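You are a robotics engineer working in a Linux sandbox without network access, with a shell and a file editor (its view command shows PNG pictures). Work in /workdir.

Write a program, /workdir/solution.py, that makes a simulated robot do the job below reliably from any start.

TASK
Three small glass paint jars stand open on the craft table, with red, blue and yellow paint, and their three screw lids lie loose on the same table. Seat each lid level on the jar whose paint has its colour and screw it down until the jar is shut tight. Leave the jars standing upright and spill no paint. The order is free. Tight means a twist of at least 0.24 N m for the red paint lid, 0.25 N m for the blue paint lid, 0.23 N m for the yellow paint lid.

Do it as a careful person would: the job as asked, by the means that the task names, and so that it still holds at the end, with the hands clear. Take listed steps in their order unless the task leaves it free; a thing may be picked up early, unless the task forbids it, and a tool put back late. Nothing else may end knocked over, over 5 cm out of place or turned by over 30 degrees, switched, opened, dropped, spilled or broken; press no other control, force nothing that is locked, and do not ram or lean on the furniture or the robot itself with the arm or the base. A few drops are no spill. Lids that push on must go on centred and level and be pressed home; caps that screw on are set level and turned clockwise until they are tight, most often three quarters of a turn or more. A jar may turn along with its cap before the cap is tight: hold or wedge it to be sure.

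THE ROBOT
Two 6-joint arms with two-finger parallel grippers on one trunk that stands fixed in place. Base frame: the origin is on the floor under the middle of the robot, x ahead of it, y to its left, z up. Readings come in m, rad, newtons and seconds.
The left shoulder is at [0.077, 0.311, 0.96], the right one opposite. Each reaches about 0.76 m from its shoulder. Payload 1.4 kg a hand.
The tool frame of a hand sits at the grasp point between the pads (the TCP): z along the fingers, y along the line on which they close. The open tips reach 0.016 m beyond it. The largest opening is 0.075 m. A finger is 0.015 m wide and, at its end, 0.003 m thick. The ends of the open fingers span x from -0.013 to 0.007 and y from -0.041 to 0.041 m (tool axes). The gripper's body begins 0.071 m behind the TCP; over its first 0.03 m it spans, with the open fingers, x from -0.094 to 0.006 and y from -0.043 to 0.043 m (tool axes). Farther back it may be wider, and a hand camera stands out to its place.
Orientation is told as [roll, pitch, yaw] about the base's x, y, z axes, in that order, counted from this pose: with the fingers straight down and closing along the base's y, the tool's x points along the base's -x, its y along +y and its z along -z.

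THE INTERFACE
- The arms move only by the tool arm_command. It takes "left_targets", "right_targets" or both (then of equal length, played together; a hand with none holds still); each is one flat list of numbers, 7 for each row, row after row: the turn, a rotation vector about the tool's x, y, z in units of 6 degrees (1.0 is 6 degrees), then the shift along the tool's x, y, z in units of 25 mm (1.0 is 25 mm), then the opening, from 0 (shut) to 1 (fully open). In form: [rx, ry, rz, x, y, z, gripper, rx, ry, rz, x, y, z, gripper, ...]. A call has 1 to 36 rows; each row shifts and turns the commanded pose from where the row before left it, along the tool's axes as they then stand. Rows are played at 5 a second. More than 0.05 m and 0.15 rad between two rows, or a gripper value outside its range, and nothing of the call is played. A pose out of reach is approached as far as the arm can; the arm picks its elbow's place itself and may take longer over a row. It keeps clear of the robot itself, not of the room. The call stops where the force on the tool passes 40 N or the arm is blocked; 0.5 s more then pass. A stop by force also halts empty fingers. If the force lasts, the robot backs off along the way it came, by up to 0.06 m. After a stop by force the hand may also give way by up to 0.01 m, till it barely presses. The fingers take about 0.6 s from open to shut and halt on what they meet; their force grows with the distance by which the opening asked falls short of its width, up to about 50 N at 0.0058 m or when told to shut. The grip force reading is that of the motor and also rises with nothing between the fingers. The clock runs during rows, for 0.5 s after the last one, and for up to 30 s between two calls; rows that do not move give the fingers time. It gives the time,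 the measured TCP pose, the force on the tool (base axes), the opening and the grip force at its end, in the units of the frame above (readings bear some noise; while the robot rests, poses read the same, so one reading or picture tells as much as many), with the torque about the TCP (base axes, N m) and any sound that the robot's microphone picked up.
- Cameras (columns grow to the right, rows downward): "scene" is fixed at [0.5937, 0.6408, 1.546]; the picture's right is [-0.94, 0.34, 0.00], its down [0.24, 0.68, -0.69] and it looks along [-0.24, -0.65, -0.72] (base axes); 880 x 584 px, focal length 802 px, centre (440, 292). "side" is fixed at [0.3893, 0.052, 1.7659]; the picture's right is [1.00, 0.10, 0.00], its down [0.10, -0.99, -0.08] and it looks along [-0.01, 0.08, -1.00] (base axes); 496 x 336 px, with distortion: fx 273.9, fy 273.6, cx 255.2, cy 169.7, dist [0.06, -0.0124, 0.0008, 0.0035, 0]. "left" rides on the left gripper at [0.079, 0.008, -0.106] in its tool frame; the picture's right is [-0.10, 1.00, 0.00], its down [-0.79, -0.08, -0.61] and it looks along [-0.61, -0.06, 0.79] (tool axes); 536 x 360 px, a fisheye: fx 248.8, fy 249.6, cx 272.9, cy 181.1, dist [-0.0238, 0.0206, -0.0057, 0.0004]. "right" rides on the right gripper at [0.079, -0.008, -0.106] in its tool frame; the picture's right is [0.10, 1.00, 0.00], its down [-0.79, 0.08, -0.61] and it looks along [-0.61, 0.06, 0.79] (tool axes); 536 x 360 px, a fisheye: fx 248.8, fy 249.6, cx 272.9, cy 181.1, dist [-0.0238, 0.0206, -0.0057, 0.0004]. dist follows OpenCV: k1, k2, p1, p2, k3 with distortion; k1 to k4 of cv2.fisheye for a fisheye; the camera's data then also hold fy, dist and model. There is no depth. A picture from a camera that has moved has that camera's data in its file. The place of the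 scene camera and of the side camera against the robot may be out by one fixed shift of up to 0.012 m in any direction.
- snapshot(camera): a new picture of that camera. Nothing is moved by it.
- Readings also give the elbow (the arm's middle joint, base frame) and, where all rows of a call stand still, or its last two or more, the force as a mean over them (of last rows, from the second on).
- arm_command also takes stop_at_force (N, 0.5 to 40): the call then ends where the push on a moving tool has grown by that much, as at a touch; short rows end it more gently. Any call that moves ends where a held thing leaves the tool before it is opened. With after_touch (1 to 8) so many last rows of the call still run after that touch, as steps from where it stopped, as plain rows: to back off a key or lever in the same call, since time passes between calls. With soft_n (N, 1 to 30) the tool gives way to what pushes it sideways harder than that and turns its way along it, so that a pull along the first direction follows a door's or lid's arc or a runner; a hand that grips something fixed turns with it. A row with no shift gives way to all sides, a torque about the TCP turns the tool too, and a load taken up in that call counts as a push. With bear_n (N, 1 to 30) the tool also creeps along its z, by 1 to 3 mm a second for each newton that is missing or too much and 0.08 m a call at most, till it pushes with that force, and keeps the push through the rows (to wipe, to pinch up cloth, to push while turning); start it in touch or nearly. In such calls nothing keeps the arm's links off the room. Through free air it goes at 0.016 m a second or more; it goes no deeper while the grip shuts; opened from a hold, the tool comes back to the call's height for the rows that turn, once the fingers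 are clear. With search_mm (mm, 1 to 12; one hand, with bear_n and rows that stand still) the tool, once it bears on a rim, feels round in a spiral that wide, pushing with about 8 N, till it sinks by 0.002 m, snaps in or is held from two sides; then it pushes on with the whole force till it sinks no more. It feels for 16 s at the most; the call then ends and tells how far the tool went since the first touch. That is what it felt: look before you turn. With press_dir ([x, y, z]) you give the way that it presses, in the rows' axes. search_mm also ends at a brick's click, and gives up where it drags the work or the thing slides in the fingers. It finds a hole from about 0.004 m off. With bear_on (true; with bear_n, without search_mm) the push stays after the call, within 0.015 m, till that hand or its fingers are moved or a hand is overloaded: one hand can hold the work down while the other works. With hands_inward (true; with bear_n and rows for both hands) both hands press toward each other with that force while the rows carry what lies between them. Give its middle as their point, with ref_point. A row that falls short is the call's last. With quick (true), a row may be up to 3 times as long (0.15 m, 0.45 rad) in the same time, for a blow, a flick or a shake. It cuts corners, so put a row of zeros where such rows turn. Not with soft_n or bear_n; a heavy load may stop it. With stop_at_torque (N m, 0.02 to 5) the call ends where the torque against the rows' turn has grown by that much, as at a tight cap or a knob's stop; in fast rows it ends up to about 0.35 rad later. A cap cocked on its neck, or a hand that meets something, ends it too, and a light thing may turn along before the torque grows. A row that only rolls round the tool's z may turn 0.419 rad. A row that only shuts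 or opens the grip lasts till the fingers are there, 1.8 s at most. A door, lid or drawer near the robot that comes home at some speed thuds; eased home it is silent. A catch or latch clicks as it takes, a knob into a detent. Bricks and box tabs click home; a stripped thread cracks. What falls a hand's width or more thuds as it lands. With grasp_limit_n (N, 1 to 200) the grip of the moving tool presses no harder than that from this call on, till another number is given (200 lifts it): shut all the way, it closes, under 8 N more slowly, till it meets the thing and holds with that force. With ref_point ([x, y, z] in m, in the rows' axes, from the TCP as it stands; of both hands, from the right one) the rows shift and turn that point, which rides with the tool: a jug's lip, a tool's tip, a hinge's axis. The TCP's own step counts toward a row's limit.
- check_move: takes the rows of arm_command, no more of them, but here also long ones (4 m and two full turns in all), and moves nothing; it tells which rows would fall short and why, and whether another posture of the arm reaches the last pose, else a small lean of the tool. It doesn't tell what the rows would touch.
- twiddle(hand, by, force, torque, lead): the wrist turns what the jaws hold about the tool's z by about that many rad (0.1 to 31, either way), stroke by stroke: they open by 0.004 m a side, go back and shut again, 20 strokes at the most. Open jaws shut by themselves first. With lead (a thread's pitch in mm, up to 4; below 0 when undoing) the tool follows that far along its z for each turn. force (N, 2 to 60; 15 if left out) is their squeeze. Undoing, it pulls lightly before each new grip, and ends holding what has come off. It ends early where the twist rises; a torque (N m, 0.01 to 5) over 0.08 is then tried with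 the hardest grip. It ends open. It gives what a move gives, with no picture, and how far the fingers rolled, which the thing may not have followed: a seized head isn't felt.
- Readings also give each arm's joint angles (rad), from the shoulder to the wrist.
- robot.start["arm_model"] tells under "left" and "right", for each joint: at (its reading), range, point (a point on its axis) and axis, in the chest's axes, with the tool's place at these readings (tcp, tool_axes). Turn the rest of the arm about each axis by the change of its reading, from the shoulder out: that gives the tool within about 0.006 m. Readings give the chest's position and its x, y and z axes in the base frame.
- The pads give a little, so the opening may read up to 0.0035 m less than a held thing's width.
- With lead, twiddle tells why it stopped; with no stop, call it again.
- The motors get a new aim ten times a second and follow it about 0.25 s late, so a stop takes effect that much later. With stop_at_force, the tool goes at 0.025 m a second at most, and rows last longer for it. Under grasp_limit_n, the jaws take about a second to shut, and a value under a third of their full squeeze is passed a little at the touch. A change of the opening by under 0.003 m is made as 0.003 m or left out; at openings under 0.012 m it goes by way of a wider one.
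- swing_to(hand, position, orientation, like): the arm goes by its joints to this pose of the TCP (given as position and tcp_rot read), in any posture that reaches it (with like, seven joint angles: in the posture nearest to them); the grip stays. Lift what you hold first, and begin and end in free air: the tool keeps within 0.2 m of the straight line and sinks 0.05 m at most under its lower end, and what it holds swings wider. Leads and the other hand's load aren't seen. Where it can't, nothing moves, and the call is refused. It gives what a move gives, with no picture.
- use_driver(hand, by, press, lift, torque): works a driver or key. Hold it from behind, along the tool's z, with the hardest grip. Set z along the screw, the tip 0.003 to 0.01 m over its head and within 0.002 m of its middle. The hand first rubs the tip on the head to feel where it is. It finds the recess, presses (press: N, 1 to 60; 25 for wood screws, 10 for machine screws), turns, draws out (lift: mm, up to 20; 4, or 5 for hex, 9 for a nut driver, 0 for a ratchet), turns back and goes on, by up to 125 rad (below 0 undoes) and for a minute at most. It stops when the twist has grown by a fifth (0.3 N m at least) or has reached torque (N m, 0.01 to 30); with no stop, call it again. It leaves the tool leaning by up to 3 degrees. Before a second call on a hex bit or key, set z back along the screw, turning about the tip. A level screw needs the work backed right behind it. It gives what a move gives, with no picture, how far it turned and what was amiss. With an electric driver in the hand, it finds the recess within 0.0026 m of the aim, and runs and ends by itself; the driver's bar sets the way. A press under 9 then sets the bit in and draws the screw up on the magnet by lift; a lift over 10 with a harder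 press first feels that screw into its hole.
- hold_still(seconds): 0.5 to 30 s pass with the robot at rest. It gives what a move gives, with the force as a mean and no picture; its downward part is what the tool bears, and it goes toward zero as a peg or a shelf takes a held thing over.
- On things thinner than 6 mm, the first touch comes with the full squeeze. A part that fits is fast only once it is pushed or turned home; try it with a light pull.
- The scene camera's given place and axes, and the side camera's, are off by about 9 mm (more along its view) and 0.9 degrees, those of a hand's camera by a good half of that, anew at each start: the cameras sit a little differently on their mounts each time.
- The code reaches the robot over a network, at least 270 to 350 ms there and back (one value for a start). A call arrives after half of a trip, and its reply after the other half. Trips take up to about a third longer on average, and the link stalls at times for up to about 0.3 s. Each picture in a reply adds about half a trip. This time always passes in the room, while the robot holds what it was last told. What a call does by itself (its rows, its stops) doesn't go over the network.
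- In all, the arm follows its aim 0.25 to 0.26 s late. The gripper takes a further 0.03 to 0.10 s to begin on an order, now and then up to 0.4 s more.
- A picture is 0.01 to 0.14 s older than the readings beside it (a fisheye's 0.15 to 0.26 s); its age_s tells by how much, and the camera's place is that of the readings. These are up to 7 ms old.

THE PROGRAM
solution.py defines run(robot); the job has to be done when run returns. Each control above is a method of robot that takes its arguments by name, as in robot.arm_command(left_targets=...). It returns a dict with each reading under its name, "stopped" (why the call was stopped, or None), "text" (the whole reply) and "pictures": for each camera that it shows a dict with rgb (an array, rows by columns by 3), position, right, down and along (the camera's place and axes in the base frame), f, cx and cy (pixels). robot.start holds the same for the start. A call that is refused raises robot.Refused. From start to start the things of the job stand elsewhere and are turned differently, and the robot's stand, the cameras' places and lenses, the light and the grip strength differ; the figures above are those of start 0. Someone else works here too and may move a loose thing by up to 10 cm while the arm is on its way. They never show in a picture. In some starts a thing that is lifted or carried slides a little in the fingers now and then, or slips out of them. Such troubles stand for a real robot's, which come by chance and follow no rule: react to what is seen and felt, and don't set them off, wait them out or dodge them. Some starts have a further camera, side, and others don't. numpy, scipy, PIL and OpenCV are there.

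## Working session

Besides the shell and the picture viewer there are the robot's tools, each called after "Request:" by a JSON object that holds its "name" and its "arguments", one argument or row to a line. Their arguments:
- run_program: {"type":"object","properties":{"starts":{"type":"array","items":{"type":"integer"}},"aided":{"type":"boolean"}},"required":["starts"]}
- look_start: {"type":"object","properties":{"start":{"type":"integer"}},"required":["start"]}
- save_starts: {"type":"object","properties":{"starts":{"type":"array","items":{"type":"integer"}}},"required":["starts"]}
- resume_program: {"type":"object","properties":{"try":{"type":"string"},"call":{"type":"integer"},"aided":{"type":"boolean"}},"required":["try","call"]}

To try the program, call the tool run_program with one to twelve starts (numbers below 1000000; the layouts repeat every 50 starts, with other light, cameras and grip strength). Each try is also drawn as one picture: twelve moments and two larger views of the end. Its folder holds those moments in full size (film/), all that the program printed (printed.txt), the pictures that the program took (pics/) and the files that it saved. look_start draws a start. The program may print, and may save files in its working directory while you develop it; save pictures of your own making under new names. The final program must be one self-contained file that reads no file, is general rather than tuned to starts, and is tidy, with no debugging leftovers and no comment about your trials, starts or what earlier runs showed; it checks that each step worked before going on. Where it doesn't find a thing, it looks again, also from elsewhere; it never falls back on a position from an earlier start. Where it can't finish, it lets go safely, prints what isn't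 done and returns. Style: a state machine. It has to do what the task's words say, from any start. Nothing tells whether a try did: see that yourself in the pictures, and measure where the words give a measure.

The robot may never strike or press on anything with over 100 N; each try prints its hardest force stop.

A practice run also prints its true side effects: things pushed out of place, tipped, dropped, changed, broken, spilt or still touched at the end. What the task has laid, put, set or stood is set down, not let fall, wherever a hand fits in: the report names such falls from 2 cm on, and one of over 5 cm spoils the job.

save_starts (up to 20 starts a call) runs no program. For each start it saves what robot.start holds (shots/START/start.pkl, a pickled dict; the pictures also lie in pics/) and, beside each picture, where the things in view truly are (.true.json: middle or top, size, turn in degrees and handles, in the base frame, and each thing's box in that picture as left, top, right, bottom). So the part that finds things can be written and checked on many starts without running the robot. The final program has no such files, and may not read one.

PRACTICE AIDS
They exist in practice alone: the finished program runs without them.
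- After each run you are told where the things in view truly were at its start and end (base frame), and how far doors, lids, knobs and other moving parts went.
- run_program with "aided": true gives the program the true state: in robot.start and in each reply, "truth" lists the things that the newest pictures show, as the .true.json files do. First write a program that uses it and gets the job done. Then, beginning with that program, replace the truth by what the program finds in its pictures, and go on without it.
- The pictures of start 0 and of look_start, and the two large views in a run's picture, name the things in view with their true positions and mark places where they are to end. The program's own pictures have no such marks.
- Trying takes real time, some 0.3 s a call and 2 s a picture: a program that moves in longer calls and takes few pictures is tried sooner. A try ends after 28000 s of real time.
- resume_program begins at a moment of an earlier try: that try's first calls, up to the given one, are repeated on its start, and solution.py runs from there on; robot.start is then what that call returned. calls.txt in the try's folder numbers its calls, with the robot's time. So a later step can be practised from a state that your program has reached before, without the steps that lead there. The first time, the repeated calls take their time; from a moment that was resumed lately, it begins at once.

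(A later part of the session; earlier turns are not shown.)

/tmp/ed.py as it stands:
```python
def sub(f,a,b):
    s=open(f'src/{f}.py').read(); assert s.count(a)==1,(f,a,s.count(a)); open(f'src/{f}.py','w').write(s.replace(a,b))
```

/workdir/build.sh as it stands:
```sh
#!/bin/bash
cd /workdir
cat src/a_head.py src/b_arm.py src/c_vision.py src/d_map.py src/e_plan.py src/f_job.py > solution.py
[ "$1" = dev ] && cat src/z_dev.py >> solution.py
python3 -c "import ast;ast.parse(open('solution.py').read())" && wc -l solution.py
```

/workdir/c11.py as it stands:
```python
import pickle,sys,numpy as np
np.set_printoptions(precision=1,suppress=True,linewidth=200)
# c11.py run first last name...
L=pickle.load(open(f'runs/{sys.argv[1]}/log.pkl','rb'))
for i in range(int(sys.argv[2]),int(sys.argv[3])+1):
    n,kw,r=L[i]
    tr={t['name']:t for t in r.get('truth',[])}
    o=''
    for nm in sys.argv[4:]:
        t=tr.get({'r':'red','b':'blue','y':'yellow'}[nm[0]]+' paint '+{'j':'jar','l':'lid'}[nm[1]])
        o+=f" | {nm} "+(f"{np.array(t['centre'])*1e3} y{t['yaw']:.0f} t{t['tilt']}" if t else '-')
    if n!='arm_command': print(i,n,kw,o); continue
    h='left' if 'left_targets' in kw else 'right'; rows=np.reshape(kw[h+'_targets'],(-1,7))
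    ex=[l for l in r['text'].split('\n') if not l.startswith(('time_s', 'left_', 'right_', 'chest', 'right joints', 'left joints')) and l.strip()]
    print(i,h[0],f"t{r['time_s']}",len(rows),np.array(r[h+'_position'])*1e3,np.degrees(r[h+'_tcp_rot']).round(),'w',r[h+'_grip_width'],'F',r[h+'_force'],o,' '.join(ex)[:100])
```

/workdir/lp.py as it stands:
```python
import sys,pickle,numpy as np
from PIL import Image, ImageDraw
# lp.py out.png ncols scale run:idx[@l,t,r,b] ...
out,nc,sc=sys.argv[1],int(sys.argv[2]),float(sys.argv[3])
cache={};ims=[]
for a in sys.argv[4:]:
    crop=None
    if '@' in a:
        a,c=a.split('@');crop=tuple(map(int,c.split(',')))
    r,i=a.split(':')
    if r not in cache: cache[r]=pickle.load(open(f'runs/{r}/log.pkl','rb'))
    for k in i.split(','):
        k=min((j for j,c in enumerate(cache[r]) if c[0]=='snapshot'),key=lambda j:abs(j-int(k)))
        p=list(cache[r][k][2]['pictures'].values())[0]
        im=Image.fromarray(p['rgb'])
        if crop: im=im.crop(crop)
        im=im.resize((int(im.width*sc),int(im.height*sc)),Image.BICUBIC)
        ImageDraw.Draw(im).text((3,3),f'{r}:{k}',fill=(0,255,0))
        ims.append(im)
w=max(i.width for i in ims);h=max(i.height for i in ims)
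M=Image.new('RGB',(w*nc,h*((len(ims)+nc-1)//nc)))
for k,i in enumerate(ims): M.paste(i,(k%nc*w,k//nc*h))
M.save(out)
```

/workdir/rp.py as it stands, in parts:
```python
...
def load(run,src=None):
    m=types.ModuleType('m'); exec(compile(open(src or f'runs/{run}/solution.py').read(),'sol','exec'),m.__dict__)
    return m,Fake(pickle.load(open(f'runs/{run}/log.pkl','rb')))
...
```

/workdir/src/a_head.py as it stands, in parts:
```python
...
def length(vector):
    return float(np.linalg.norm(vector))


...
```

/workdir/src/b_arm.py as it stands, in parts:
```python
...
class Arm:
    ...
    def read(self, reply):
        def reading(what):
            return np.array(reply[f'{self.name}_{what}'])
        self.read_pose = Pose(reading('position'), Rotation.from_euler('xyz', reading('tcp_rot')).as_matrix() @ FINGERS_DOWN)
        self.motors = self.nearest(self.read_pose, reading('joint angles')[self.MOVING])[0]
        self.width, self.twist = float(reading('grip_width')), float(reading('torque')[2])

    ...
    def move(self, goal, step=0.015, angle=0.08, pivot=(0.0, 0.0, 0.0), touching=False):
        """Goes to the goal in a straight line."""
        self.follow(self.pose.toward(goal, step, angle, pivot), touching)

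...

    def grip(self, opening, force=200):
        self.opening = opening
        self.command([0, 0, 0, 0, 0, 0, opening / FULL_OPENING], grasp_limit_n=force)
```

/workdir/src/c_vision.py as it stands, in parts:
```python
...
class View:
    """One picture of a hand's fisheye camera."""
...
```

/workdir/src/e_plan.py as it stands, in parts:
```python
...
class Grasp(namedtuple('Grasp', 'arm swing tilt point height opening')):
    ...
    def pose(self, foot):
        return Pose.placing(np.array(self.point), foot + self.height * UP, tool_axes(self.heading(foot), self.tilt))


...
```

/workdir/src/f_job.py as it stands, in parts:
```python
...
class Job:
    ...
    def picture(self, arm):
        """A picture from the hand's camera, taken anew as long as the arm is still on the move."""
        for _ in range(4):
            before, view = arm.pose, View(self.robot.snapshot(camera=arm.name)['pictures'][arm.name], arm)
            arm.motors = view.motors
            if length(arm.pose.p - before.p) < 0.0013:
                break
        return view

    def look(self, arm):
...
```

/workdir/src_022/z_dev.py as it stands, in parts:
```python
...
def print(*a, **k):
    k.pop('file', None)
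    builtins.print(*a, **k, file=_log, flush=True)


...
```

```bash
cd /workdir && cat > /tmp/p3.py <<'E'
exec(open('/tmp/ed.py').read())
sub('f_job','''        """A picture from the hand's camera, taken anew as long as the arm is still on the move."""
        for _ in range(4):
            before, view = arm.pose, View(self.robot.snapshot(camera=arm.name)['pictures'][arm.name], arm)
            arm.motors = view.motors
            if length(arm.pose.p - before.p) < 0.0013:
                break
        return view
''','''        arm.come_to_rest()
        return View(self.robot.snapshot(camera=arm.name)['pictures'][arm.name], arm)
''')
sub('b_arm','''    def grip(self, opening, force=200):''','''    def come_to_rest(self):
        """Waits until the soft joints have stopped creeping."""
        for _ in range(4):
            before = self.pose
            self.read(self.robot.hold_still(seconds=0.5))
            if length(self.pose.p - before.p) < 0.001:
                break

    def grip(self, opening, force=200):''')
E
python3 /tmp/p3.py && ./build.sh dev; cat ev.py; python3 c11.py 024_start39 52 68 2>&1 | cut -c1-220 | head -40
```

```text
1571 solution.py
"""events in a logged run: jumps of untouched things, slides in the hand, tilts"""
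import pickle,sys,numpy as np
from scipy.spatial.transform import Rotation as Ro
np.set_printoptions(precision=0,suppress=True,linewidth=200)
def events(run):
    L=pickle.load(open(f'runs/{run}/log.pkl','rb'))
    last={};rel={};hands={};out=[];tilt={}
    for i,(n,kw,r) in enumerate(L):
        for h in ('left','right'):
            if h+'_position' in r: hands[h]=(np.array(r[h+'_position']),Ro.from_euler('xyz',r[h+'_tcp_rot']).as_matrix(),r[h+'_grip_width'],r[h+'_grip_force'])
        for t in r.get('truth',[]):
            nm=t['name']; c=np.array(t['centre'])
            near=[h for h,(p,R,w,f) in hands.items() if np.linalg.norm(p-c)<0.06]
            if nm in last:
                d=c-last[nm][0]
                if np.linalg.norm(d)>0.006 and not near and not last[nm][2]: out.append(f'#{last[nm][1]}-{i} JUMP {nm} {d*1e3} to {c*1e3}')
            last[nm]=(c,i,near)
            if 'paint' not in nm: continue
            if 'jar' in nm and t['tilt']>=7: tilt.setdefault(nm,[]).append((i,t['tilt']))
            if 'lid' in nm and t['tilt']>=10 and not near: tilt.setdefault(nm,[]).append((i,t['tilt']))
            held=[h for h in near if hands[h][3]>10 and abs(hands[h][2]-(0.043 if 'lid' in nm else 0.0505))<0.002 and np.linalg.norm(hands[h][0]-c)<0.025]
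            if nm in rel and n=='arm_command':
                h,v,k=rel[nm]; p,R,w,f=hands[h]; dv=R.T@(c-p)-v
                if np.linalg.norm(dv)>0.0035 and h+'_targets' in kw and kw[h+'_targets'][-1]==0: out.append(f'#{i} slide {nm} {dv*1e3} w{w} z{c[2]} t{t["tilt"]}')
            if held: p,R,w,f=hands[held[0]]; rel[nm]=(held[0],R.T@(c-p),i)
            else: rel.pop(nm,None)
    for nm,v in tilt.items(): out.append(f'tilt {nm} max {max(v,key=lambda x:x[1])} n{len(v)} first #{v[0][0]}')
    return out
if __name__=='__main__':
    for run in sys.argv[1:]:
        print('==',run); print('\n'.join('  '+e for e in events(run)[:25]))
52 r t98.7 2 [ 563.9 -201.7  789.2] [  7.  -6. -80.] w 0.0426 F [-0.1, 0.4, -2.6]  
53 r t101.0 7 [ 514.7 -198.1  789.2] [  8.  -7. -78.] w 0.0426 F [8.0, 0.9, -1.3]  
54 r t103.2 7 [ 447.4 -195.5  788.1] [  7.  -6. -76.] w 0.0426 F [7.6, 1.1, -3.6]  
55 r t104.5 2 [ 442.7 -193.8  787.4] [  7.  -6. -75.] w 0.0426 F [-7.1, -2.3, 0.6]  
56 r t106.5 6 [ 442.6 -194.7  874.5] [  7.  -7. -75.] w 0.0426 F [1.0, -0.4, -1.5]  
57 r t112.0 23 [ 411.7 -140.   895.4] [ -1. -35.  25.] w 0.0426 F [1.6, 0.8, -0.7]  
58 snapshot {'camera': 'right'} 
59 r t114.4 4 [ 404.1 -139.8  875.9] [ -1. -35.  25.] w 0.0426 F [-0.3, -0.5, 2.7]  
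60 r t116.3 5 [ 413.9 -136.3  860.2] [ -1. -35.  25.] w 0.0426 F [-2.5, -1.8, -0.7]  
61 r t117.8 3 [ 418.9 -132.9  857. ] [ -1. -34.  25.] w 0.0426 F [-5.7, -2.7, -0.8]  
62 r t119.7 5 [ 423.9 -131.   850.6] [ -1. -23.  25.] w 0.0426 F [-5.3, -3.4, -1.1]  
63 r t121.5 5 [ 426.7 -129.1  841.7] [ -1. -12.  25.] w 0.0426 F [-6.7, -3.5, -0.6]  
64 r t122.8 2 [ 427.6 -129.9  840.1] [ -1. -12.  25.] w 0.0426 F [-2.6, -1.5, 4.5]  
65 r t124.0 1 [ 427.5 -130.8  833.8] [ -1. -12.  25.] w 0.0636 F [-3.3, -1.2, 0.4]  
66 r t125.4 3 [ 428.2 -131.3  873.1] [ -1. -12.  25.] w 0.0636 F [-3.5, -1.8, -1.2]  
67 r t126.6 2 [ 427.6 -131.5  892.1] [ -1. -12.  25.] w 0.0636 F [-3.9, -1.9, -3.1]  
68 snapshot {'camera': 'right'} 
```

Request:
{"name": "run_program", "arguments": {
  "starts": [103,105,107,110,112,114,117,119,121,130,139,115],
  "aided": false
}}

```text
start 103: the program ran to its end; ended at 726 s after 370 calls; force stops 0; side effects: none; picture: runs/026_start103/film.png
truly, at the start (base frame, m): red paint jar middle [0.56, 0.225, 0.794], turned 104.0 degrees; blue paint jar middle [0.498, -0.046, 0.794], turned -77.0 degrees; yellow paint jar middle [0.379, -0.113, 0.794], turned 113.0 degrees; blue paint lid middle [0.46, 0.02, 0.767], turned -90.0 degrees; yellow paint lid middle [0.51, -0.21, 0.767], turned -90.0 degrees; red paint lid middle [0.47, 0.17, 0.767], turned -90.0 degrees
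truly, at the end (base frame, m): red paint jar middle [0.563, 0.223, 0.794], turned 103.0 degrees; blue paint jar middle [0.491, -0.049, 0.794], turned -64.0 degrees; yellow paint jar middle [0.382, -0.116, 0.794], turned 111.0 degrees; yellow paint lid middle [0.382, -0.116, 0.824], turned 17.0 degrees; red paint lid middle [0.563, 0.223, 0.824], turned 11.0 degrees
truly, parts that move: stapler top turns from -9 (shut) to -140 (open) degrees: -8.9 at the start, -8.9 to -8.9 on the way, -8.9 at the end; staple magazine turns from -7 (shut) to 2 (open) degrees: -6.6 at the start, -6.6 to -6.6 on the way, -6.6 at the end
tight 3 troubles {}

start 105: the program ran to its end; ended at 719 s after 377 calls; force stops 0; side effects: none; picture: runs/026_start105/film.png
truly, at the start (base frame, m): red paint jar middle [0.506, 0.176, 0.794], turned 99.0 degrees; blue paint jar middle [0.455, -0.135, 0.794], turned -93.0 degrees; yellow paint jar middle [0.385, -0.19, 0.794], turned -1.0 degrees; yellow paint lid middle [0.46, -0.21, 0.767], turned -90.0 degrees; blue paint lid middle [0.41, 0.02, 0.767], turned -90.0 degrees; red paint lid middle [0.42, 0.17, 0.767], turned -90.0 degrees; small paper ring middle [0.691, -0.067, 0.781], its own corners [[0.697, -0.095, 0.762], [0.684, -0.093, 0.76], [0.689, -0.039, 0.76], [0.702, -0.04, 0.762]], 34% lying open
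truly, at the end (base frame, m): red paint jar middle [0.508, 0.177, 0.794], turned 98.0 degrees; blue paint jar middle [0.447, -0.127, 0.794], turned -83.0 degrees; yellow paint jar middle [0.384, -0.193, 0.794], turned -1.0 degrees; yellow paint lid middle [0.384, -0.193, 0.824], turned 81.0 degrees; red paint lid middle [0.508, 0.177, 0.824], turned -26.0 degrees; blue paint lid middle [0.447, -0.127, 0.824], turned -9.0 degrees; paper beak middle [0.585, -0.465, 0.761], its own corners [[0.574, -0.451, 0.761], [0.581, -0.482, 0.761], [0.596, -0.479, 0.761], [0.589, -0.448, 0.761]], 100% lying open; paper tail middle [0.59, -0.55, 0.761], its own corners [[0.581, -0.521, 0.761], [0.577, -0.569, 0.762], [0.583, -0.572, 0.762], [0.618, -0.538, 0.761]], 100% lying open
truly, parts that move: stapler top turns from -9 (shut) to -140 (open) degrees: -8.9 at the start, -8.9 to -8.9 on the way, -8.9 at the end; staple magazine turns from -7 (shut) to 2 (open) degrees: -6.6 at the start, -6.6 to -6.6 on the way, -6.6 at the end
tight 3 troubles {}

start 107: the program ran to its end; ended at 687 s after 372 calls; force stops 0; side effects: none; picture: runs/026_start107/film.png
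truly, at the start (base frame, m): red paint jar middle [0.545, 0.266, 0.794], turned 85.0 degrees; blue paint jar middle [0.568, 0.002, 0.794], turned 142.0 degrees; yellow paint jar middle [0.381, -0.114, 0.794], turned 113.0 degrees; yellow paint lid middle [0.51, -0.16, 0.767], turned -90.0 degrees; blue paint lid middle [0.46, 0.07, 0.767], turned -90.0 degrees; red paint lid middle [0.47, 0.22, 0.767], turned -90.0 degrees
truly, at the end (base frame, m): red paint jar middle [0.539, 0.266, 0.794], turned 85.0 degrees; blue paint jar middle [0.572, 0.015, 0.794], turned 155.0 degrees; yellow paint jar middle [0.384, -0.117, 0.794], turned 110.0 degrees; yellow paint lid middle [0.384, -0.117, 0.824], turned 11.0 degrees; red paint lid middle [0.539, 0.266, 0.824], turned 9.0 degrees; paper beak middle [0.635, -0.415, 0.761], its own corners [[0.624, -0.401, 0.761], [0.631, -0.432, 0.761], [0.646, -0.429, 0.761], [0.639, -0.398, 0.761]], 100% lying open
truly, parts that move: stapler top turns from -9 (shut) to -140 (open) degrees: -8.9 at the start, -8.9 to -8.9 on the way, -8.9 at the end; staple magazine turns from -7 (shut) to 2 (open) degrees: -6.6 at the start, -6.6 to -6.6 on the way, -6.6 at the end
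tight 3 troubles {}

start 110: the program ran to its end; ended at 708 s after 376 calls; force stops 0; side effects: none; picture: runs/026_start110/film.png
truly, at the start (base frame, m): red paint jar middle [0.623, 0.107, 0.794], turned 32.0 degrees; blue paint jar middle [0.618, -0.122, 0.794], turned -140.0 degrees; yellow paint jar middle [0.51, -0.11, 0.794], turned 123.0 degrees; red paint lid middle [0.52, 0.12, 0.767], turned -90.0 degrees; blue paint lid middle [0.51, -0.03, 0.767], turned -90.0 degrees; yellow paint lid middle [0.56, -0.26, 0.767], turned -90.0 degrees
truly, at the end (base frame, m): red paint jar middle [0.627, 0.103, 0.794], turned 32.0 degrees; blue paint jar middle [0.614, -0.122, 0.794], turned -140.0 degrees; yellow paint jar middle [0.512, -0.107, 0.794], turned 124.0 degrees; yellow paint lid middle [0.512, -0.107, 0.824], turned 18.0 degrees
truly, parts that move: stapler top turns from -9 (shut) to -140 (open) degrees: -8.9 at the start, -8.9 to -8.9 on the way, -8.9 at the end
tight 3 troubles {}

start 112: the program ran to its end; ended at 720 s after 374 calls; force stops 0; side effects: none; picture: runs/026_start112/film.png
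truly, at the start (base frame, m): red paint jar middle [0.62, 0.147, 0.794], turned 169.0 degrees; blue paint jar middle [0.59, 0.001, 0.794], turned -122.0 degrees; yellow paint jar middle [0.581, -0.136, 0.794], turned 29.0 degrees; blue paint lid middle [0.51, 0.02, 0.767], turned -90.0 degrees; yellow paint lid middle [0.56, -0.21, 0.767], turned -90.0 degrees; red paint lid middle [0.52, 0.17, 0.767], turned -90.0 degrees
truly, at the end (base frame, m): red paint jar middle [0.615, 0.144, 0.794], turned 167.0 degrees; blue paint jar middle [0.595, -0.002, 0.794], turned -127.0 degrees; yellow paint jar middle [0.572, -0.14, 0.794], turned 27.0 degrees
truly, parts that move: stapler top turns from -9 (shut) to -140 (open) degrees: -8.9 at the start, -8.9 to -8.9 on the way, -8.9 at the end
tight 3 troubles {}

start 114: the program ran to its end; ended at 662 s after 347 calls; force stops 0; side effects: none; picture: runs/026_start114/film.png
truly, at the start (base frame, m): red paint jar middle [0.555, -0.011, 0.794], turned -94.0 degrees; blue paint jar middle [0.543, -0.108, 0.794], turned -13.0 degrees; yellow paint jar middle [0.395, -0.117, 0.794], turned 64.0 degrees; yellow paint lid middle [0.51, -0.21, 0.767], turned -90.0 degrees; blue paint lid middle [0.46, 0.02, 0.767], turned -90.0 degrees; red paint lid middle [0.47, 0.17, 0.767], turned -90.0 degrees
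truly, at the end (base frame, m): red paint jar middle [0.547, 0.0, 0.794], turned -81.0 degrees; blue paint jar middle [0.544, -0.107, 0.794], turned -13.0 degrees; yellow paint jar middle [0.397, -0.118, 0.794], turned 64.0 degrees; yellow paint lid middle [0.397, -0.118, 0.824], turned 33.0 degrees; paper beak middle [0.635, -0.465, 0.761], its own corners [[0.624, -0.451, 0.761], [0.631, -0.482, 0.761], [0.646, -0.479, 0.761], [0.639, -0.448, 0.761]], 100% lying open
truly, parts that move: stapler top turns from -9 (shut) to -140 (open) degrees: -8.9 at the start, -8.9 to -8.9 on the way, -8.9 at the end; staple magazine turns from -7 (shut) to 2 (open) degrees: -6.6 at the start, -6.6 to -6.6 on the way, -6.6 at the end
tight 3 troubles {}

start 117: the program ran to its end; ended at 651 s after 344 calls; force stops 0; side effects: none; picture: runs/026_start117/film.png
truly, at the start (base frame, m): red paint jar middle [0.62, 0.157, 0.794], turned -41.0 degrees; blue paint jar middle [0.6, -0.11, 0.794], turned -76.0 degrees; yellow paint jar middle [0.455, -0.11, 0.794], turned -43.0 degrees; yellow paint lid middle [0.56, -0.21, 0.767], turned -90.0 degrees; blue paint lid middle [0.51, 0.02, 0.767], turned -90.0 degrees; red paint lid middle [0.52, 0.17, 0.767], turned -90.0 degrees
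truly, at the end (base frame, m): red paint jar middle [0.611, 0.156, 0.794], turned -39.0 degrees; blue paint jar middle [0.6, -0.101, 0.794], turned -66.0 degrees; yellow paint jar middle [0.456, -0.113, 0.794], turned -44.0 degrees; yellow paint lid middle [0.456, -0.113, 0.824], turned 30.0 degrees
truly, parts that move: stapler top turns from -9 (shut) to -140 (open) degrees: -8.9 at the start, -8.9 to -8.9 on the way, -8.9 at the end
tight 3 troubles {'blue': 1}

start 119: the program ran to its end; ended at 752 s after 390 calls; force stops 0; side effects: none; picture: runs/026_start119/film.png
truly, at the start (base frame, m): red paint jar middle [0.542, 0.091, 0.794], turned -177.0 degrees; blue paint jar middle [0.556, -0.045, 0.794], turned 134.0 degrees; yellow paint jar middle [0.384, -0.025, 0.794], turned 25.0 degrees; red paint lid middle [0.47, 0.12, 0.767], turned -90.0 degrees; blue paint lid middle [0.46, -0.03, 0.767], turned -90.0 degrees; yellow paint lid middle [0.51, -0.26, 0.767], turned -90.0 degrees
truly, at the end (base frame, m): red paint jar middle [0.549, 0.092, 0.794], turned -176.0 degrees; blue paint jar middle [0.547, -0.055, 0.794], turned 133.0 degrees; yellow paint jar middle [0.389, -0.026, 0.794], turned 24.0 degrees
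truly, parts that move: stapler top turns from -9 (shut) to -140 (open) degrees: -8.9 at the start, -8.9 to -8.9 on the way, -8.9 at the end; staple magazine turns from -7 (shut) to 2 (open) degrees: -6.6 at the start, -6.6 to -6.6 on the way, -6.6 at the end
tight 3 troubles {}

start 121: the program ran to its end; ended at 715 s after 379 calls; force stops 0; side effects: none; picture: runs/026_start121/film.png
truly, at the start (base frame, m): red paint jar middle [0.542, 0.167, 0.794], turned 45.0 degrees; blue paint jar middle [0.573, -0.077, 0.794], turned 95.0 degrees; yellow paint jar middle [0.381, 0.055, 0.794], turned 172.0 degrees; blue paint lid middle [0.46, 0.02, 0.767], turned -90.0 degrees; yellow paint lid middle [0.51, -0.21, 0.767], turned -90.0 degrees; red paint lid middle [0.47, 0.17, 0.767], turned -90.0 degrees
truly, at the end (base frame, m): red paint jar middle [0.533, 0.168, 0.794], turned 44.0 degrees; blue paint jar middle [0.573, -0.076, 0.794], turned 94.0 degrees; yellow paint jar middle [0.382, 0.046, 0.794], turned 170.0 degrees; red paint lid middle [0.533, 0.168, 0.824], turned 0.0 degrees; yellow paint lid middle [0.382, 0.046, 0.824], turned 36.0 degrees
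truly, parts that move: stapler top turns from -9 (shut) to -140 (open) degrees: -8.9 at the start, -8.9 to -8.9 on the way, -8.9 at the end; staple magazine turns from -7 (shut) to 2 (open) degrees: -6.6 at the start, -6.6 to -6.6 on the way, -6.6 at the end
tight 3 troubles {}

start 130: the program ran to its end; ended at 717 s after 377 calls; force stops 0; side effects: none; picture: runs/026_start130/film.png
truly, at the start (base frame, m): red paint jar middle [0.538, 0.055, 0.794], turned -32.0 degrees; blue paint jar middle [0.449, -0.056, 0.794], turned 90.0 degrees; yellow paint jar middle [0.377, -0.008, 0.794], turned 7.0 degrees; red paint lid middle [0.47, 0.17, 0.767], turned -90.0 degrees; blue paint lid middle [0.46, 0.02, 0.767], turned -90.0 degrees; yellow paint lid middle [0.51, -0.21, 0.767], turned -90.0 degrees
truly, at the end (base frame, m): red paint jar middle [0.54, 0.055, 0.794], turned -42.0 degrees; blue paint jar middle [0.453, -0.056, 0.794], turned 94.0 degrees; yellow paint jar middle [0.378, -0.012, 0.794], turned 0.0 degrees; blue paint lid middle [0.453, -0.056, 0.824], turned -34.0 degrees
truly, parts that move: stapler top turns from -9 (shut) to -140 (open) degrees: -8.9 at the start, -8.9 to -8.9 on the way, -8.9 at the end; staple magazine turns from -7 (shut) to 2 (open) degrees: -6.6 at the start, -6.6 to -6.6 on the way, -6.6 at the end
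tight 3 troubles {}

start 139: the program ran to its end; ended at 794 s after 413 calls; force stops 0; side effects: none; picture: runs/026_start139/film.png
truly, at the start (base frame, m): red paint jar middle [0.603, 0.167, 0.794], turned 179.0 degrees; blue paint jar middle [0.602, -0.124, 0.794], turned -94.0 degrees; yellow paint jar middle [0.522, -0.107, 0.794], turned 65.0 degrees; blue paint lid middle [0.51, 0.02, 0.767], turned -90.0 degrees; yellow paint lid middle [0.56, -0.21, 0.767], turned -90.0 degrees; red paint lid middle [0.52, 0.17, 0.767], turned -90.0 degrees
truly, at the end (base frame, m): red paint jar middle [0.597, 0.176, 0.794], turned 179.0 degrees; blue paint jar middle [0.608, -0.12, 0.794], turned -90.0 degrees; yellow paint jar middle [0.516, -0.103, 0.794], turned 70.0 degrees; yellow paint lid middle [0.516, -0.103, 0.824], turned 92.0 degrees
truly, parts that move: stapler top turns from -9 (shut) to -140 (open) degrees: -8.9 at the start, -8.9 to -8.9 on the way, -8.9 at the end
tight 3 troubles {'yellow': 3}

start 115: the program ran to its end; ended at 640 s after 340 calls; force stops 0; side effects: none; picture: runs/026_start115/film.png
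truly, at the start (base frame, m): red paint jar middle [0.462, 0.094, 0.794], turned -14.0 degrees; blue paint jar middle [0.614, 0.056, 0.794], turned 23.0 degrees; yellow paint jar middle [0.439, -0.146, 0.794], turned -26.0 degrees; red paint lid middle [0.52, 0.17, 0.767], turned -90.0 degrees; blue paint lid middle [0.51, 0.02, 0.767], turned -90.0 degrees; yellow paint lid middle [0.56, -0.21, 0.767], turned -90.0 degrees
truly, at the end (base frame, m): red paint jar middle [0.43, 0.09, 0.794], turned -18.0 degrees; blue paint jar middle [0.617, 0.066, 0.794], turned 24.0 degrees; yellow paint jar middle [0.424, -0.174, 0.794], turned -29.0 degrees; yellow paint lid middle [0.424, -0.174, 0.824], turned 7.0 degrees; red paint lid middle [0.43, 0.09, 0.824], turned -45.0 degrees
truly, parts that move: stapler top turns from -9 (shut) to -140 (open) degrees: -8.9 at the start, -8.9 to -8.9 on the way, -8.9 at the end
tight 3 troubles {}
```

```bash
cd /workdir; for r in runs/026*; do echo $r; grep -n -v "^\[\|^   \|^left\|^right\|^Done\|^troubles" $r/dev.txt; grep "^   #" $r/dev.txt | cut -c1-200; done; sed -n 1,30p runs/026_start139/dev.txt | cut -c1-200; grep -n -B6 -A8 "move_jar:" runs/026_start117/dev.txt | cut -c1-200
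```

```text
runs/026_start103
runs/026_start105
runs/026_start107
runs/026_start110
runs/026_start112
runs/026_start114
   #99 right hand out of reach, approached as far as the arm can: row 1 (row 1: the arm can't take that pose from this posture; short by 0.0 m and 0.087 rad)
   #104 right hand out of reach, approached as far as the arm can: row 1 (row 1: the arm can't take that pose from this posture; short by 0.0 m and 0.087 rad)
runs/026_start115
runs/026_start117
25:move_jar: the blue jar is not in the fingers
runs/026_start119
   #115 right hand out of reach, approached as far as the arm can: row 1 (row 1: the arm can't take that pose from this posture; short by 0.0 m and 0.07 rad)
   #119 right hand out of reach, approached as far as the arm can: row 1 (row 1: the arm can't take that pose from this posture; short by 0.0 m and 0.07 rad)
   #239 right hand out of reach, approached as far as the arm can: row 1 (row 1: the arm can't take that pose from this posture; short by 0.0 m and 0.07 rad)
   #244 right hand out of reach, approached as far as the arm can: row 1 (row 1: the arm can't take that pose from this posture; short by 0.0 m and 0.07 rad)
runs/026_start121
runs/026_start130
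runs/026_start139
14:hold_jar: the yellow jar is not in the fingers
18:hold_jar: the yellow jar is not in the fingers
22:hold_jar: the yellow jar is not in the fingers
[0s #0] survey None
[45s #26] bring_jar yellow
[45s #26] move_jar yellow
   look#30 r top 759.8 edge 360 | yl [ 543.5 -221.8  759. ] m0.05 v1.0 s0.99 | yj [ 507.8 -116.   758.9] m0.09 v1.0 s0.99
   look#42 r top 761.5 edge 360 | yl [ 544.1 -222.1  761.9] m0.04 v0.8 s1.00 | yj [ 407.4 -151.7  761.5] m0.08 v1.0 s1.00
[79s #42] fetch_lid yellow
   look#46 r top 761.0 edge 357 | yl [ 545.4 -224.7  761.6] m0.04 v1.0 s1.00 | yj 
   look#49 r top 762.2 edge 357 | yl [ 541.7 -224.2  762.2] m0.04 v1.0 s1.01 | yj 
[106s #58] seat_lid yellow
   look#62 r top 763.1 edge 357 | yj [ 406.5 -151.7  763.4] m0.09 v0.9 s1.02
   look#73 r top 762.9 edge 357 | yc [ 408.2 -150.8  763.1] m0.05 v1.0 s1.02
[131s #73] hold_jar yellow
   look#77 l top 765.1 edge 356 | yc [ 408.3 -150.7  765.6] m0.10 v0.9 s0.91
hold_jar: the yellow jar is not in the fingers
[153s #82] recover yellow
[159s #85] hold_jar yellow
   look#88 l top 765.1 edge 355 | yc [ 409.8 -151.1  765.2] m0.12 v0.9 s0.92
hold_jar: the yellow jar is not in the fingers
[171s #92] recover yellow
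[177s #95] hold_jar yellow
   look#98 l top 765.1 edge 357 | yc [ 411.2 -150.4  764.9] m0.12 v0.9 s0.91
hold_jar: the yellow jar is not in the fingers
[189s #102] recover yellow
[195s #105] bring_jar blue
[195s #105] move_jar blue
   look#109 r top 765.1 edge 358 | bl [499.2   8.6 764.5] m0.05 v1.0 s1.00 | bj [ 585.7 -139.4  764.3] m0.09 v1.0 s1.01
   look#125 r top 763.2 edge 358 | bl  | bj [421.4 152.  763.9] m0.08 v1.0 s1.02
[236s #125] fetch_lid blue
   look#129 l top 761.3 edge 356 | bl [499.    4.3 762.7] m0.04 v1.0 s1.01 | bj 
   look#132 l top 760.2 edge 356 | bl [498.2   3.5 761.3] m0.05 v1.0 s0.99 | bj 
19-   stroke#105 turned 290 [0.8] True None None
20-[196s #105] release_jar yellow
21-   look#111 l top 757.7 edge 367 | yc [ 451.2 -120.7  757. ] m0.15 v0.9 s0.95
22-[207s #111] bring_jar blue
23-[207s #111] move_jar blue
24-   look#115 r top 758.3 edge 368 | bl [507.8   8.4 758.3] m0.05 v1.0 s1.01 | bj [ 594.4 -125.3  757.7] m0.09 v1.0 s1.01
25:move_jar: the blue jar is not in the fingers
26-[239s #124] recover blue
27-[243s #127] search blue
28-   look#131 l top 757.6 edge 367 | bl [511.9   6.1 758. ] m0.06 v1.0 s1.00 | bj [425.4  25.6 757.7] m0.08 v1.0 s1.02
29-[254s #131] fetch_lid blue
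30-   look#134 l top 757.4 edge 369 | bl [512.6   6.7 757.6] m0.04 v1.0 s1.01 | bj [426.9  26.2 757.2] m0.11 v1.0 s1.01
31-   look#137 l top 757.4 edge 369 | bl [512.7   6.4 757.7] m0.04 v1.0 s1.01 | bj [427.   25.9 757.1] m0.11 v0.9 s1.02
32-[273s #143] seat_lid blue
33-   look#147 l top 758.3 edge 369 | bj [426.5  25.6 758.8] m0.10 v1.0 s1.00
```

View /workdir/runs/026_start139/film.png

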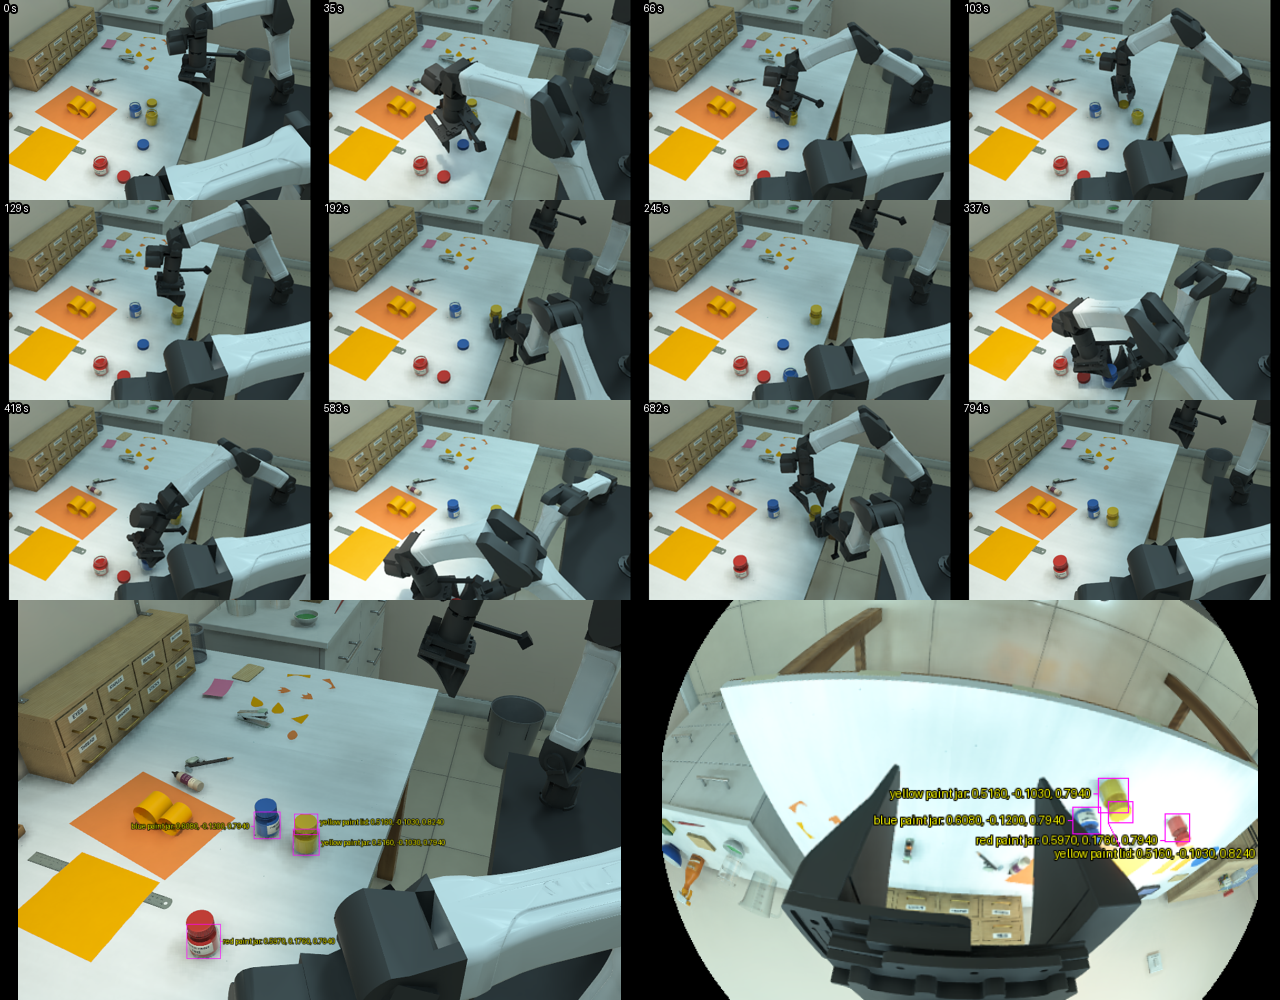

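```bash
cd /workdir && cat > q13.py <<'E'
import pickle,sys,numpy as np
np.set_printoptions(precision=3,suppress=True,linewidth=220)
L=pickle.load(open(f'runs/{sys.argv[1]}/log.pkl','rb'))
for i in range(int(sys.argv[2]),int(sys.argv[3])+1):
    n,kw,r=L[i]
    if n!='arm_command': print(i,n); continue
    h='left' if 'left_targets' in kw else 'right'; rows=np.reshape(kw[h+'_targets'],(-1,7))
    print(i,h[0],len(rows),r['time_s'],np.array(r[h+'_position'])*1e3,np.degrees(r[h+'_tcp_rot']).round(1),'w',r[h+'_grip_width'],r[h+'_grip_force'],'F',r[h+'_force'],'J',np.array(r[h+'_joint angles'])[[0,1,3,4,5,6]],'short' if 'out of reach' in r['text'] else '')
    if 'out of reach' in r['text']: print(rows)
E
python3 q13.py 026_start139 75 102; grep -n "hold_jar\|screw" runs/026_start139/dev.txt | tail -3; python3 q13.py 026_start114 96 106
```

```text
75 l 31 142.7 [ 405.6 -141.5  855.2] [-10.8 -82.7 -29.7] w 0.0751 0.0 F [-1.5, 2.7, 4.6] J [ 0.983  0.78   2.077 -1.157  1.843  0.059] 
76 hold_still
77 snapshot
78 l 1 145.8 [ 407.  -137.7  853.4] [-14.2 -83.8 -26.3] w 0.0751 0.0 F [0.7, 0.3, 4.7] J [ 0.974  0.796  2.093 -1.21   1.838  0.054] 
79 l 1 146.9 [ 408.2 -136.   852.4] [ -9.  -83.8 -31.2] w 0.0751 0.1 F [0.0, -0.7, 2.3] J [ 0.974  0.798  2.093 -1.21   1.841  0.047] 
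80 l 9 149.6 [ 407.6 -134.6  785.7] [ -9.9 -83.9 -30.2] w 0.0751 0.0 F [-2.5, 1.1, 3.7] J [ 0.972  1.037  2.026 -1.382  1.843  0.047] 
81 l 3 151.1 [ 408.  -136.4  779.1] [-12.7 -83.9 -27.3] w 0.0751 0.0 F [-0.1, 1.3, 2.3] J [ 0.974  1.065  2.007 -1.393  1.843  0.052] 
82 l 1 152.9 [ 407.8 -136.7  778.9] [-13.3 -84.1 -27. ] w 0.0476 59.3 F [-0.9, 1.2, 1.8] J [ 0.974  1.068  2.007 -1.4    1.84   0.051] 
83 r 1 154.0 [ 298.4 -425.6 1020. ] [ -3.4 -17.1   2.7] w 0.0641 0.0 F [2.2, -0.7, 2.2] J [-0.466 -0.12   1.77   1.201  1.478 -0.49 ] 
84 l 1 155.3 [ 408.  -136.9  779.1] [-15.6 -84.1 -24.6] w 0.0658 0.1 F [-1.3, 0.7, 1.5] J [ 0.974  1.068  2.005 -1.4    1.84   0.056] 
85 l 12 158.6 [ 411.6 -138.5  952.6] [-15.  -84.  -25.5] w 0.0658 0.0 F [1.7, -1.2, -3.3] J [ 0.967  0.497  2.061 -0.881  1.829  0.054] 
86 l 7 161.9 [ 406.8 -137.9  858.3] [ -9.4 -83.6 -30.5] w 0.0748 0.2 F [-1.0, 1.4, 3.9] J [ 0.979  0.775  2.091 -1.18   1.852  0.051] 
87 hold_still
88 snapshot
89 l 1 165.2 [ 408.9 -136.6  850.2] [-11.8 -83.4 -28.6] w 0.0748 0.1 F [-2.0, 1.8, 2.5] J [ 0.969  0.801  2.089 -1.201  1.831  0.054] 
90 l 9 167.8 [ 409.8 -134.6  787.1] [-12.2 -83.6 -27.6] w 0.0748 0.0 F [-2.0, 2.2, 3.0] J [ 0.969  1.03   2.021 -1.367  1.843  0.054] 
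91 l 3 169.3 [ 409.9 -135.7  778.7] [-12.6 -83.5 -27.7] w 0.0748 0.0 F [-1.7, 1.2, 3.2] J [ 0.967  1.061  2.005 -1.381  1.833  0.054] 
92 l 1 171.1 [ 410.1 -135.6  778.8] [-12.7 -83.8 -27.5] w 0.0473 59.1 F [-1.1, 1.6, 2.0] J [ 0.967  1.065  2.005 -1.389  1.833  0.052] 
93 r 1 172.1 [ 298.  -425.5 1019.7] [ -3.4 -17.1   2.7] w 0.0641 0.0 F [2.2, -0.4, 1.1] J [-0.466 -0.12   1.773  1.201  1.478 -0.49 ] 
94 l 1 173.3 [ 410.2 -135.5  778.7] [-12.7 -83.8 -27.5] w 0.0653 0.1 F [-1.0, 1.1, 2.6] J [ 0.967  1.065  2.005 -1.389  1.833  0.052] 
95 l 12 176.6 [ 413.4 -136.   950.2] [-11.8 -83.6 -28.6] w 0.0653 0.0 F [0.6, 0.9, -3.3] J [ 0.96   0.497  2.061 -0.876  1.822  0.051] 
96 l 7 179.9 [ 407.6 -136.9  857.9] [-11.5 -83.1 -28.5] w 0.0751 0.0 F [-3.0, 5.1, 5.0] J [ 0.974  0.771  2.091 -1.169  1.843  0.058] 
97 hold_still
98 snapshot
99 l 1 183.0 [ 410.2 -135.5  849.6] [-10.5 -83.4 -29.5] w 0.0751 0.0 F [-2.4, 2.0, 2.4] J [ 0.969  0.805  2.086 -1.201  1.838  0.052] 
100 l 9 185.7 [ 411.9 -133.8  784.9] [-11.3 -83.5 -28.6] w 0.0751 0.0 F [-2.1, 1.3, 3.1] J [ 0.963  1.037  2.016 -1.367  1.834  0.052] 
101 l 3 187.2 [ 412.2 -134.7  778.4] [-12.9 -83.7 -27.4] w 0.0751 0.1 F [-3.5, 1.8, 4.9] J [ 0.96   1.065  2.002 -1.384  1.826  0.052] 
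102 l 1 189.1 [ 412.1 -135.2  778.6] [-13.6 -83.9 -26.8] w 0.0473 59.3 F [-1.8, 2.5, 2.6] J [ 0.96   1.066  2.002 -1.389  1.822  0.052] 
63:[534s #280] screw_lid red
78:[655s #343] hold_jar yellow
80:[673s #351] screw_lid yellow
96 r 2 185.5 [ 401.1 -117.1  832.9] [ -0.8   7.  -14.4] w 0.0428 17.4 F [9.3, 3.1, -1.1] J [0.398 0.785 1.351 1.112 1.508 0.644] 
97 r 2 186.7 [ 400.3 -117.9  832.6] [ -0.5   7.2 -20.4] w 0.0428 16.9 F [5.2, 0.8, -0.4] J [0.382 0.763 1.395 1.084 1.492 0.733] 
98 r 2 188.0 [ 398.7 -119.2  832.2] [ -0.5   6.9 -25.4] w 0.043 17.5 F [5.2, 2.3, -0.3] J [0.372 0.735 1.442 1.054 1.489 0.812] 
99 r 1 190.1 [ 397.7 -118.6  831.9] [ -0.6   7.  -24.7] w 0.057 0.0 F [-0.9, 0.2, -0.2] J [0.375 0.737 1.44  1.056 1.491 0.803] short
[[0.   0.   0.   0.   0.   0.   0.76]]
100 r 1 191.1 [ 403.4 -113.7  835.8] [ -0.7   7.7 -21.6] w 0.057 0.0 F [-8.3, -4.0, -0.6] J [0.384 0.78  1.351 1.117 1.487 0.756] 
101 r 1 192.2 [ 402.2 -114.5  834.5] [ -0.6   7.9 -21.6] w 0.057 0.0 F [4.0, 1.5, -1.8] J [0.382 0.778 1.361 1.11  1.484 0.754] 
102 r 1 194.2 [ 400.7 -116.3  834.9] [ -1.    8.  -21.2] w 0.0428 17.0 F [0.7, -0.4, 0.0] J [0.382 0.777 1.363 1.117 1.489 0.747] 
103 r 2 195.4 [ 400.3 -118.1  834.9] [ -0.5   7.1 -23.7] w 0.043 17.9 F [8.7, 2.9, 0.3] J [0.375 0.747 1.412 1.077 1.489 0.784] 
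104 r 1 197.5 [ 399.7 -117.8  834.6] [ -0.5   7.1 -23. ] w 0.057 0.0 F [-0.4, 0.2, -0.4] J [0.377 0.747 1.41  1.079 1.491 0.775] short
[[0.   0.   0.   0.   0.   0.   0.76]]
105 r 3 198.9 [ 400.5 -115.1  868.9] [ -0.6   7.1 -23. ] w 0.057 0.0 F [5.8, 1.2, -1.1] J [0.384 0.714 1.326 1.196 1.492 0.78 ] 
106 r 17 203.2 [ 278.4 -416.7 1024.2] [ -3.1 -11.6   4.5] w 0.057 0.0 F [3.1, 0.8, 1.3] J [-0.44  -0.12   1.747  1.311  1.518 -0.506] 
```

```bash
cd /workdir && cat > q14.py <<'E'
import pickle,glob,sys,numpy as np
from scipy.spatial.transform import Rotation as Ro
np.set_printoptions(precision=1,suppress=True,linewidth=220)
for run in sorted(sum((glob.glob(f'runs/{a}*') for a in sys.argv[1:]),[])):
    L=pickle.load(open(f'{run}/log.pkl','rb')); o=[];p=[]
    for i,(n,kw,r) in enumerate(L):
        if n=='arm_command' and kw.get('grasp_limit_n')==200:
            h='left' if 'left_targets' in kw else 'right'
            if kw[h+'_targets'][-1]==0:
                R=Ro.from_euler('xyz',r[h+'_tcp_rot']).as_matrix(); w=r[h+'_grip_width']*1e3
                (o if R[2,2]<0.5 else p).append(f'{h[0]}{w:.1f}')
                f=r[h+'_grip_force']
    print(run[5:],f,'hold',*o,'| pick',*[x for x in p if float(x[1:])>45 or float(x[1:])<42])
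E
python3 q14.py 023 024 026; python3 lp.py /tmp/o.png 2 1 026_start139:77,98,346,0
```

```text
023_start13 51.0 hold l51.2 r50.2 r51.5 | pick r50.8 r50.5 r50.5 l51.2 l49.8 l49.8
023_start15 54.2 hold l50.1 r50.1 r50.4 | pick r49.8 l51.3 l50.1 l50.1
023_start16 53.7 hold l51.2 r50.4 r51.2 | pick r50.8 r50.8 l51.2 l51.2 l50.0 l50.0
023_start22 55.7 hold l50.2 r51.1 r51.2 | pick r50.3 r50.4 l51.0 l51.0 l51.1 l51.1
023_start23 59.6 hold l50.7 r50.7 r50.7 | pick r51.3 r51.3 r50.4 l51.0 l51.0 l50.7
023_start24 53.2 hold l50.6 r50.6 r51.0 | pick r50.4 r50.2 r50.8 r50.6 l50.4 l50.4
023_start25 51.8 hold l51.2 l50.5 r51.3 | pick r50.8 r51.2 l50.2 l50.0
023_start26 53.3 hold l50.7 r50.7 r50.3 | pick r49.9 r49.9 r51.1 l50.7 l51.5 l51.5
023_start27 56.1 hold l51.1 l50.4 r51.1 | pick r50.6 r50.4 r50.8 r50.8 l50.1 l50.1
023_start28 49.7 hold l51.0 r51.0 r51.2 | pick l51.0 r51.0 l50.6 l50.8 l50.8 l50.8 l51.2
023_start29 59.8 hold l51.3 r51.0 r50.4 | pick r51.0 r50.7 r51.0 r51.0 l50.4 l49.8
023_start6 56.0 hold l50.0 r50.8 r50.4 | pick r51.4 r51.1 r51.1 l50.0 l51.1 l51.4
024_start31 49.6 hold l50.9 r51.3 r50.5 | pick r51.3 r49.8 r51.3 l51.3 l50.5 l50.2
024_start32 57.4 hold l50.2 l50.8 r50.8 | pick r50.4 r50.4 r49.9 r49.9 l51.0 l51.0
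024_start33 59.9 hold l50.0 r50.4 r50.8 | pick r50.0 r50.4 l51.1 l51.1 l50.0 l51.1
024_start34 58.9 hold l49.8 r50.0 r50.0 | pick r50.8 r51.0 l50.7 l50.8 l50.9 l51.2
024_start35 55.9 hold l50.4 l50.7 r50.7 | pick r49.8 r49.8 r49.8 r49.8 l50.4 l50.1
024_start36 57.8 hold l50.5 l51.3 r50.5 | pick r50.7 r50.5 r51.1 r50.9 l51.1 l51.1
024_start37 60.1 hold l50.6 l50.6 r51.3 | pick r50.6 r50.6 l50.6 r51.1 l50.4 l50.6
024_start38 58.8 hold l50.0 r50.8 r51.1 | pick r50.4 r50.4 l50.4 l50.4 l51.1 l51.1
024_start39 58.8 hold l49.2 r50.0 r50.7 | pick r50.2 r50.9 r50.9 r50.9 l50.0 l50.2
024_start51 57.8 hold l50.5 l51.1 r50.9 | pick r49.8 r50.0 r51.1 r50.7 l51.3 l51.3
024_start52 51.9 hold l50.7 r50.0 r50.0 | pick r51.1 r51.1 l51.1 l51.4 l51.1 l51.4
024_start54 56.1 hold l51.2 r50.8 r50.8 | pick r50.5 r50.5 r51.2 r51.2 l50.5 l50.5
026_start103 51.1 hold l50.3 r50.2 r50.8 | pick r50.9 r50.8 r50.0 l51.1 l51.0 l51.0
026_start105 60.0 hold l51.0 r50.1 r51.3 | pick r51.3 r50.4 r51.0 l51.0 l51.0 l51.0
026_start107 52.3 hold l50.5 r51.5 r50.7 | pick r50.7 r50.5 r50.5 l51.1 l51.1 l51.3
026_start110 51.2 hold l50.2 l51.0 r50.8 | pick r50.5 r50.5 r50.8 r51.0 l50.5 l50.8
026_start112 59.0 hold l50.8 r50.2 r50.6 | pick r50.4 r50.6 l51.0 l51.3 l51.0 l51.3
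026_start114 59.8 hold l50.3 r51.2 r51.0 | pick r51.0 r51.0 r50.5 l50.5
026_start115 53.4 hold l50.1 r50.2 r50.6 | pick r49.9 l51.2 l50.1 l49.9
026_start117 52.3 hold l49.9 r51.3 r50.6 | pick r51.1 r51.3 l51.3 l51.3
026_start119 52.4 hold l51.2 l50.8 r50.3 | pick r50.0 r50.0 r50.0 r50.0 l51.2 l51.2
026_start121 51.5 hold l51.2 r51.0 r50.2 | pick l51.4 r51.4 r50.1 r50.4 l51.4 l51.4
026_start130 53.5 hold l49.9 r51.1 r50.4 | pick r51.1 r50.8 r50.1 l49.9 l50.8 l49.9
026_start139 59.0 hold l47.6 l47.3 l47.3 r50.2 r51.3 l49.9 | pick r50.2 r50.8 r51.0 l50.2 l50.2 r51.3
```

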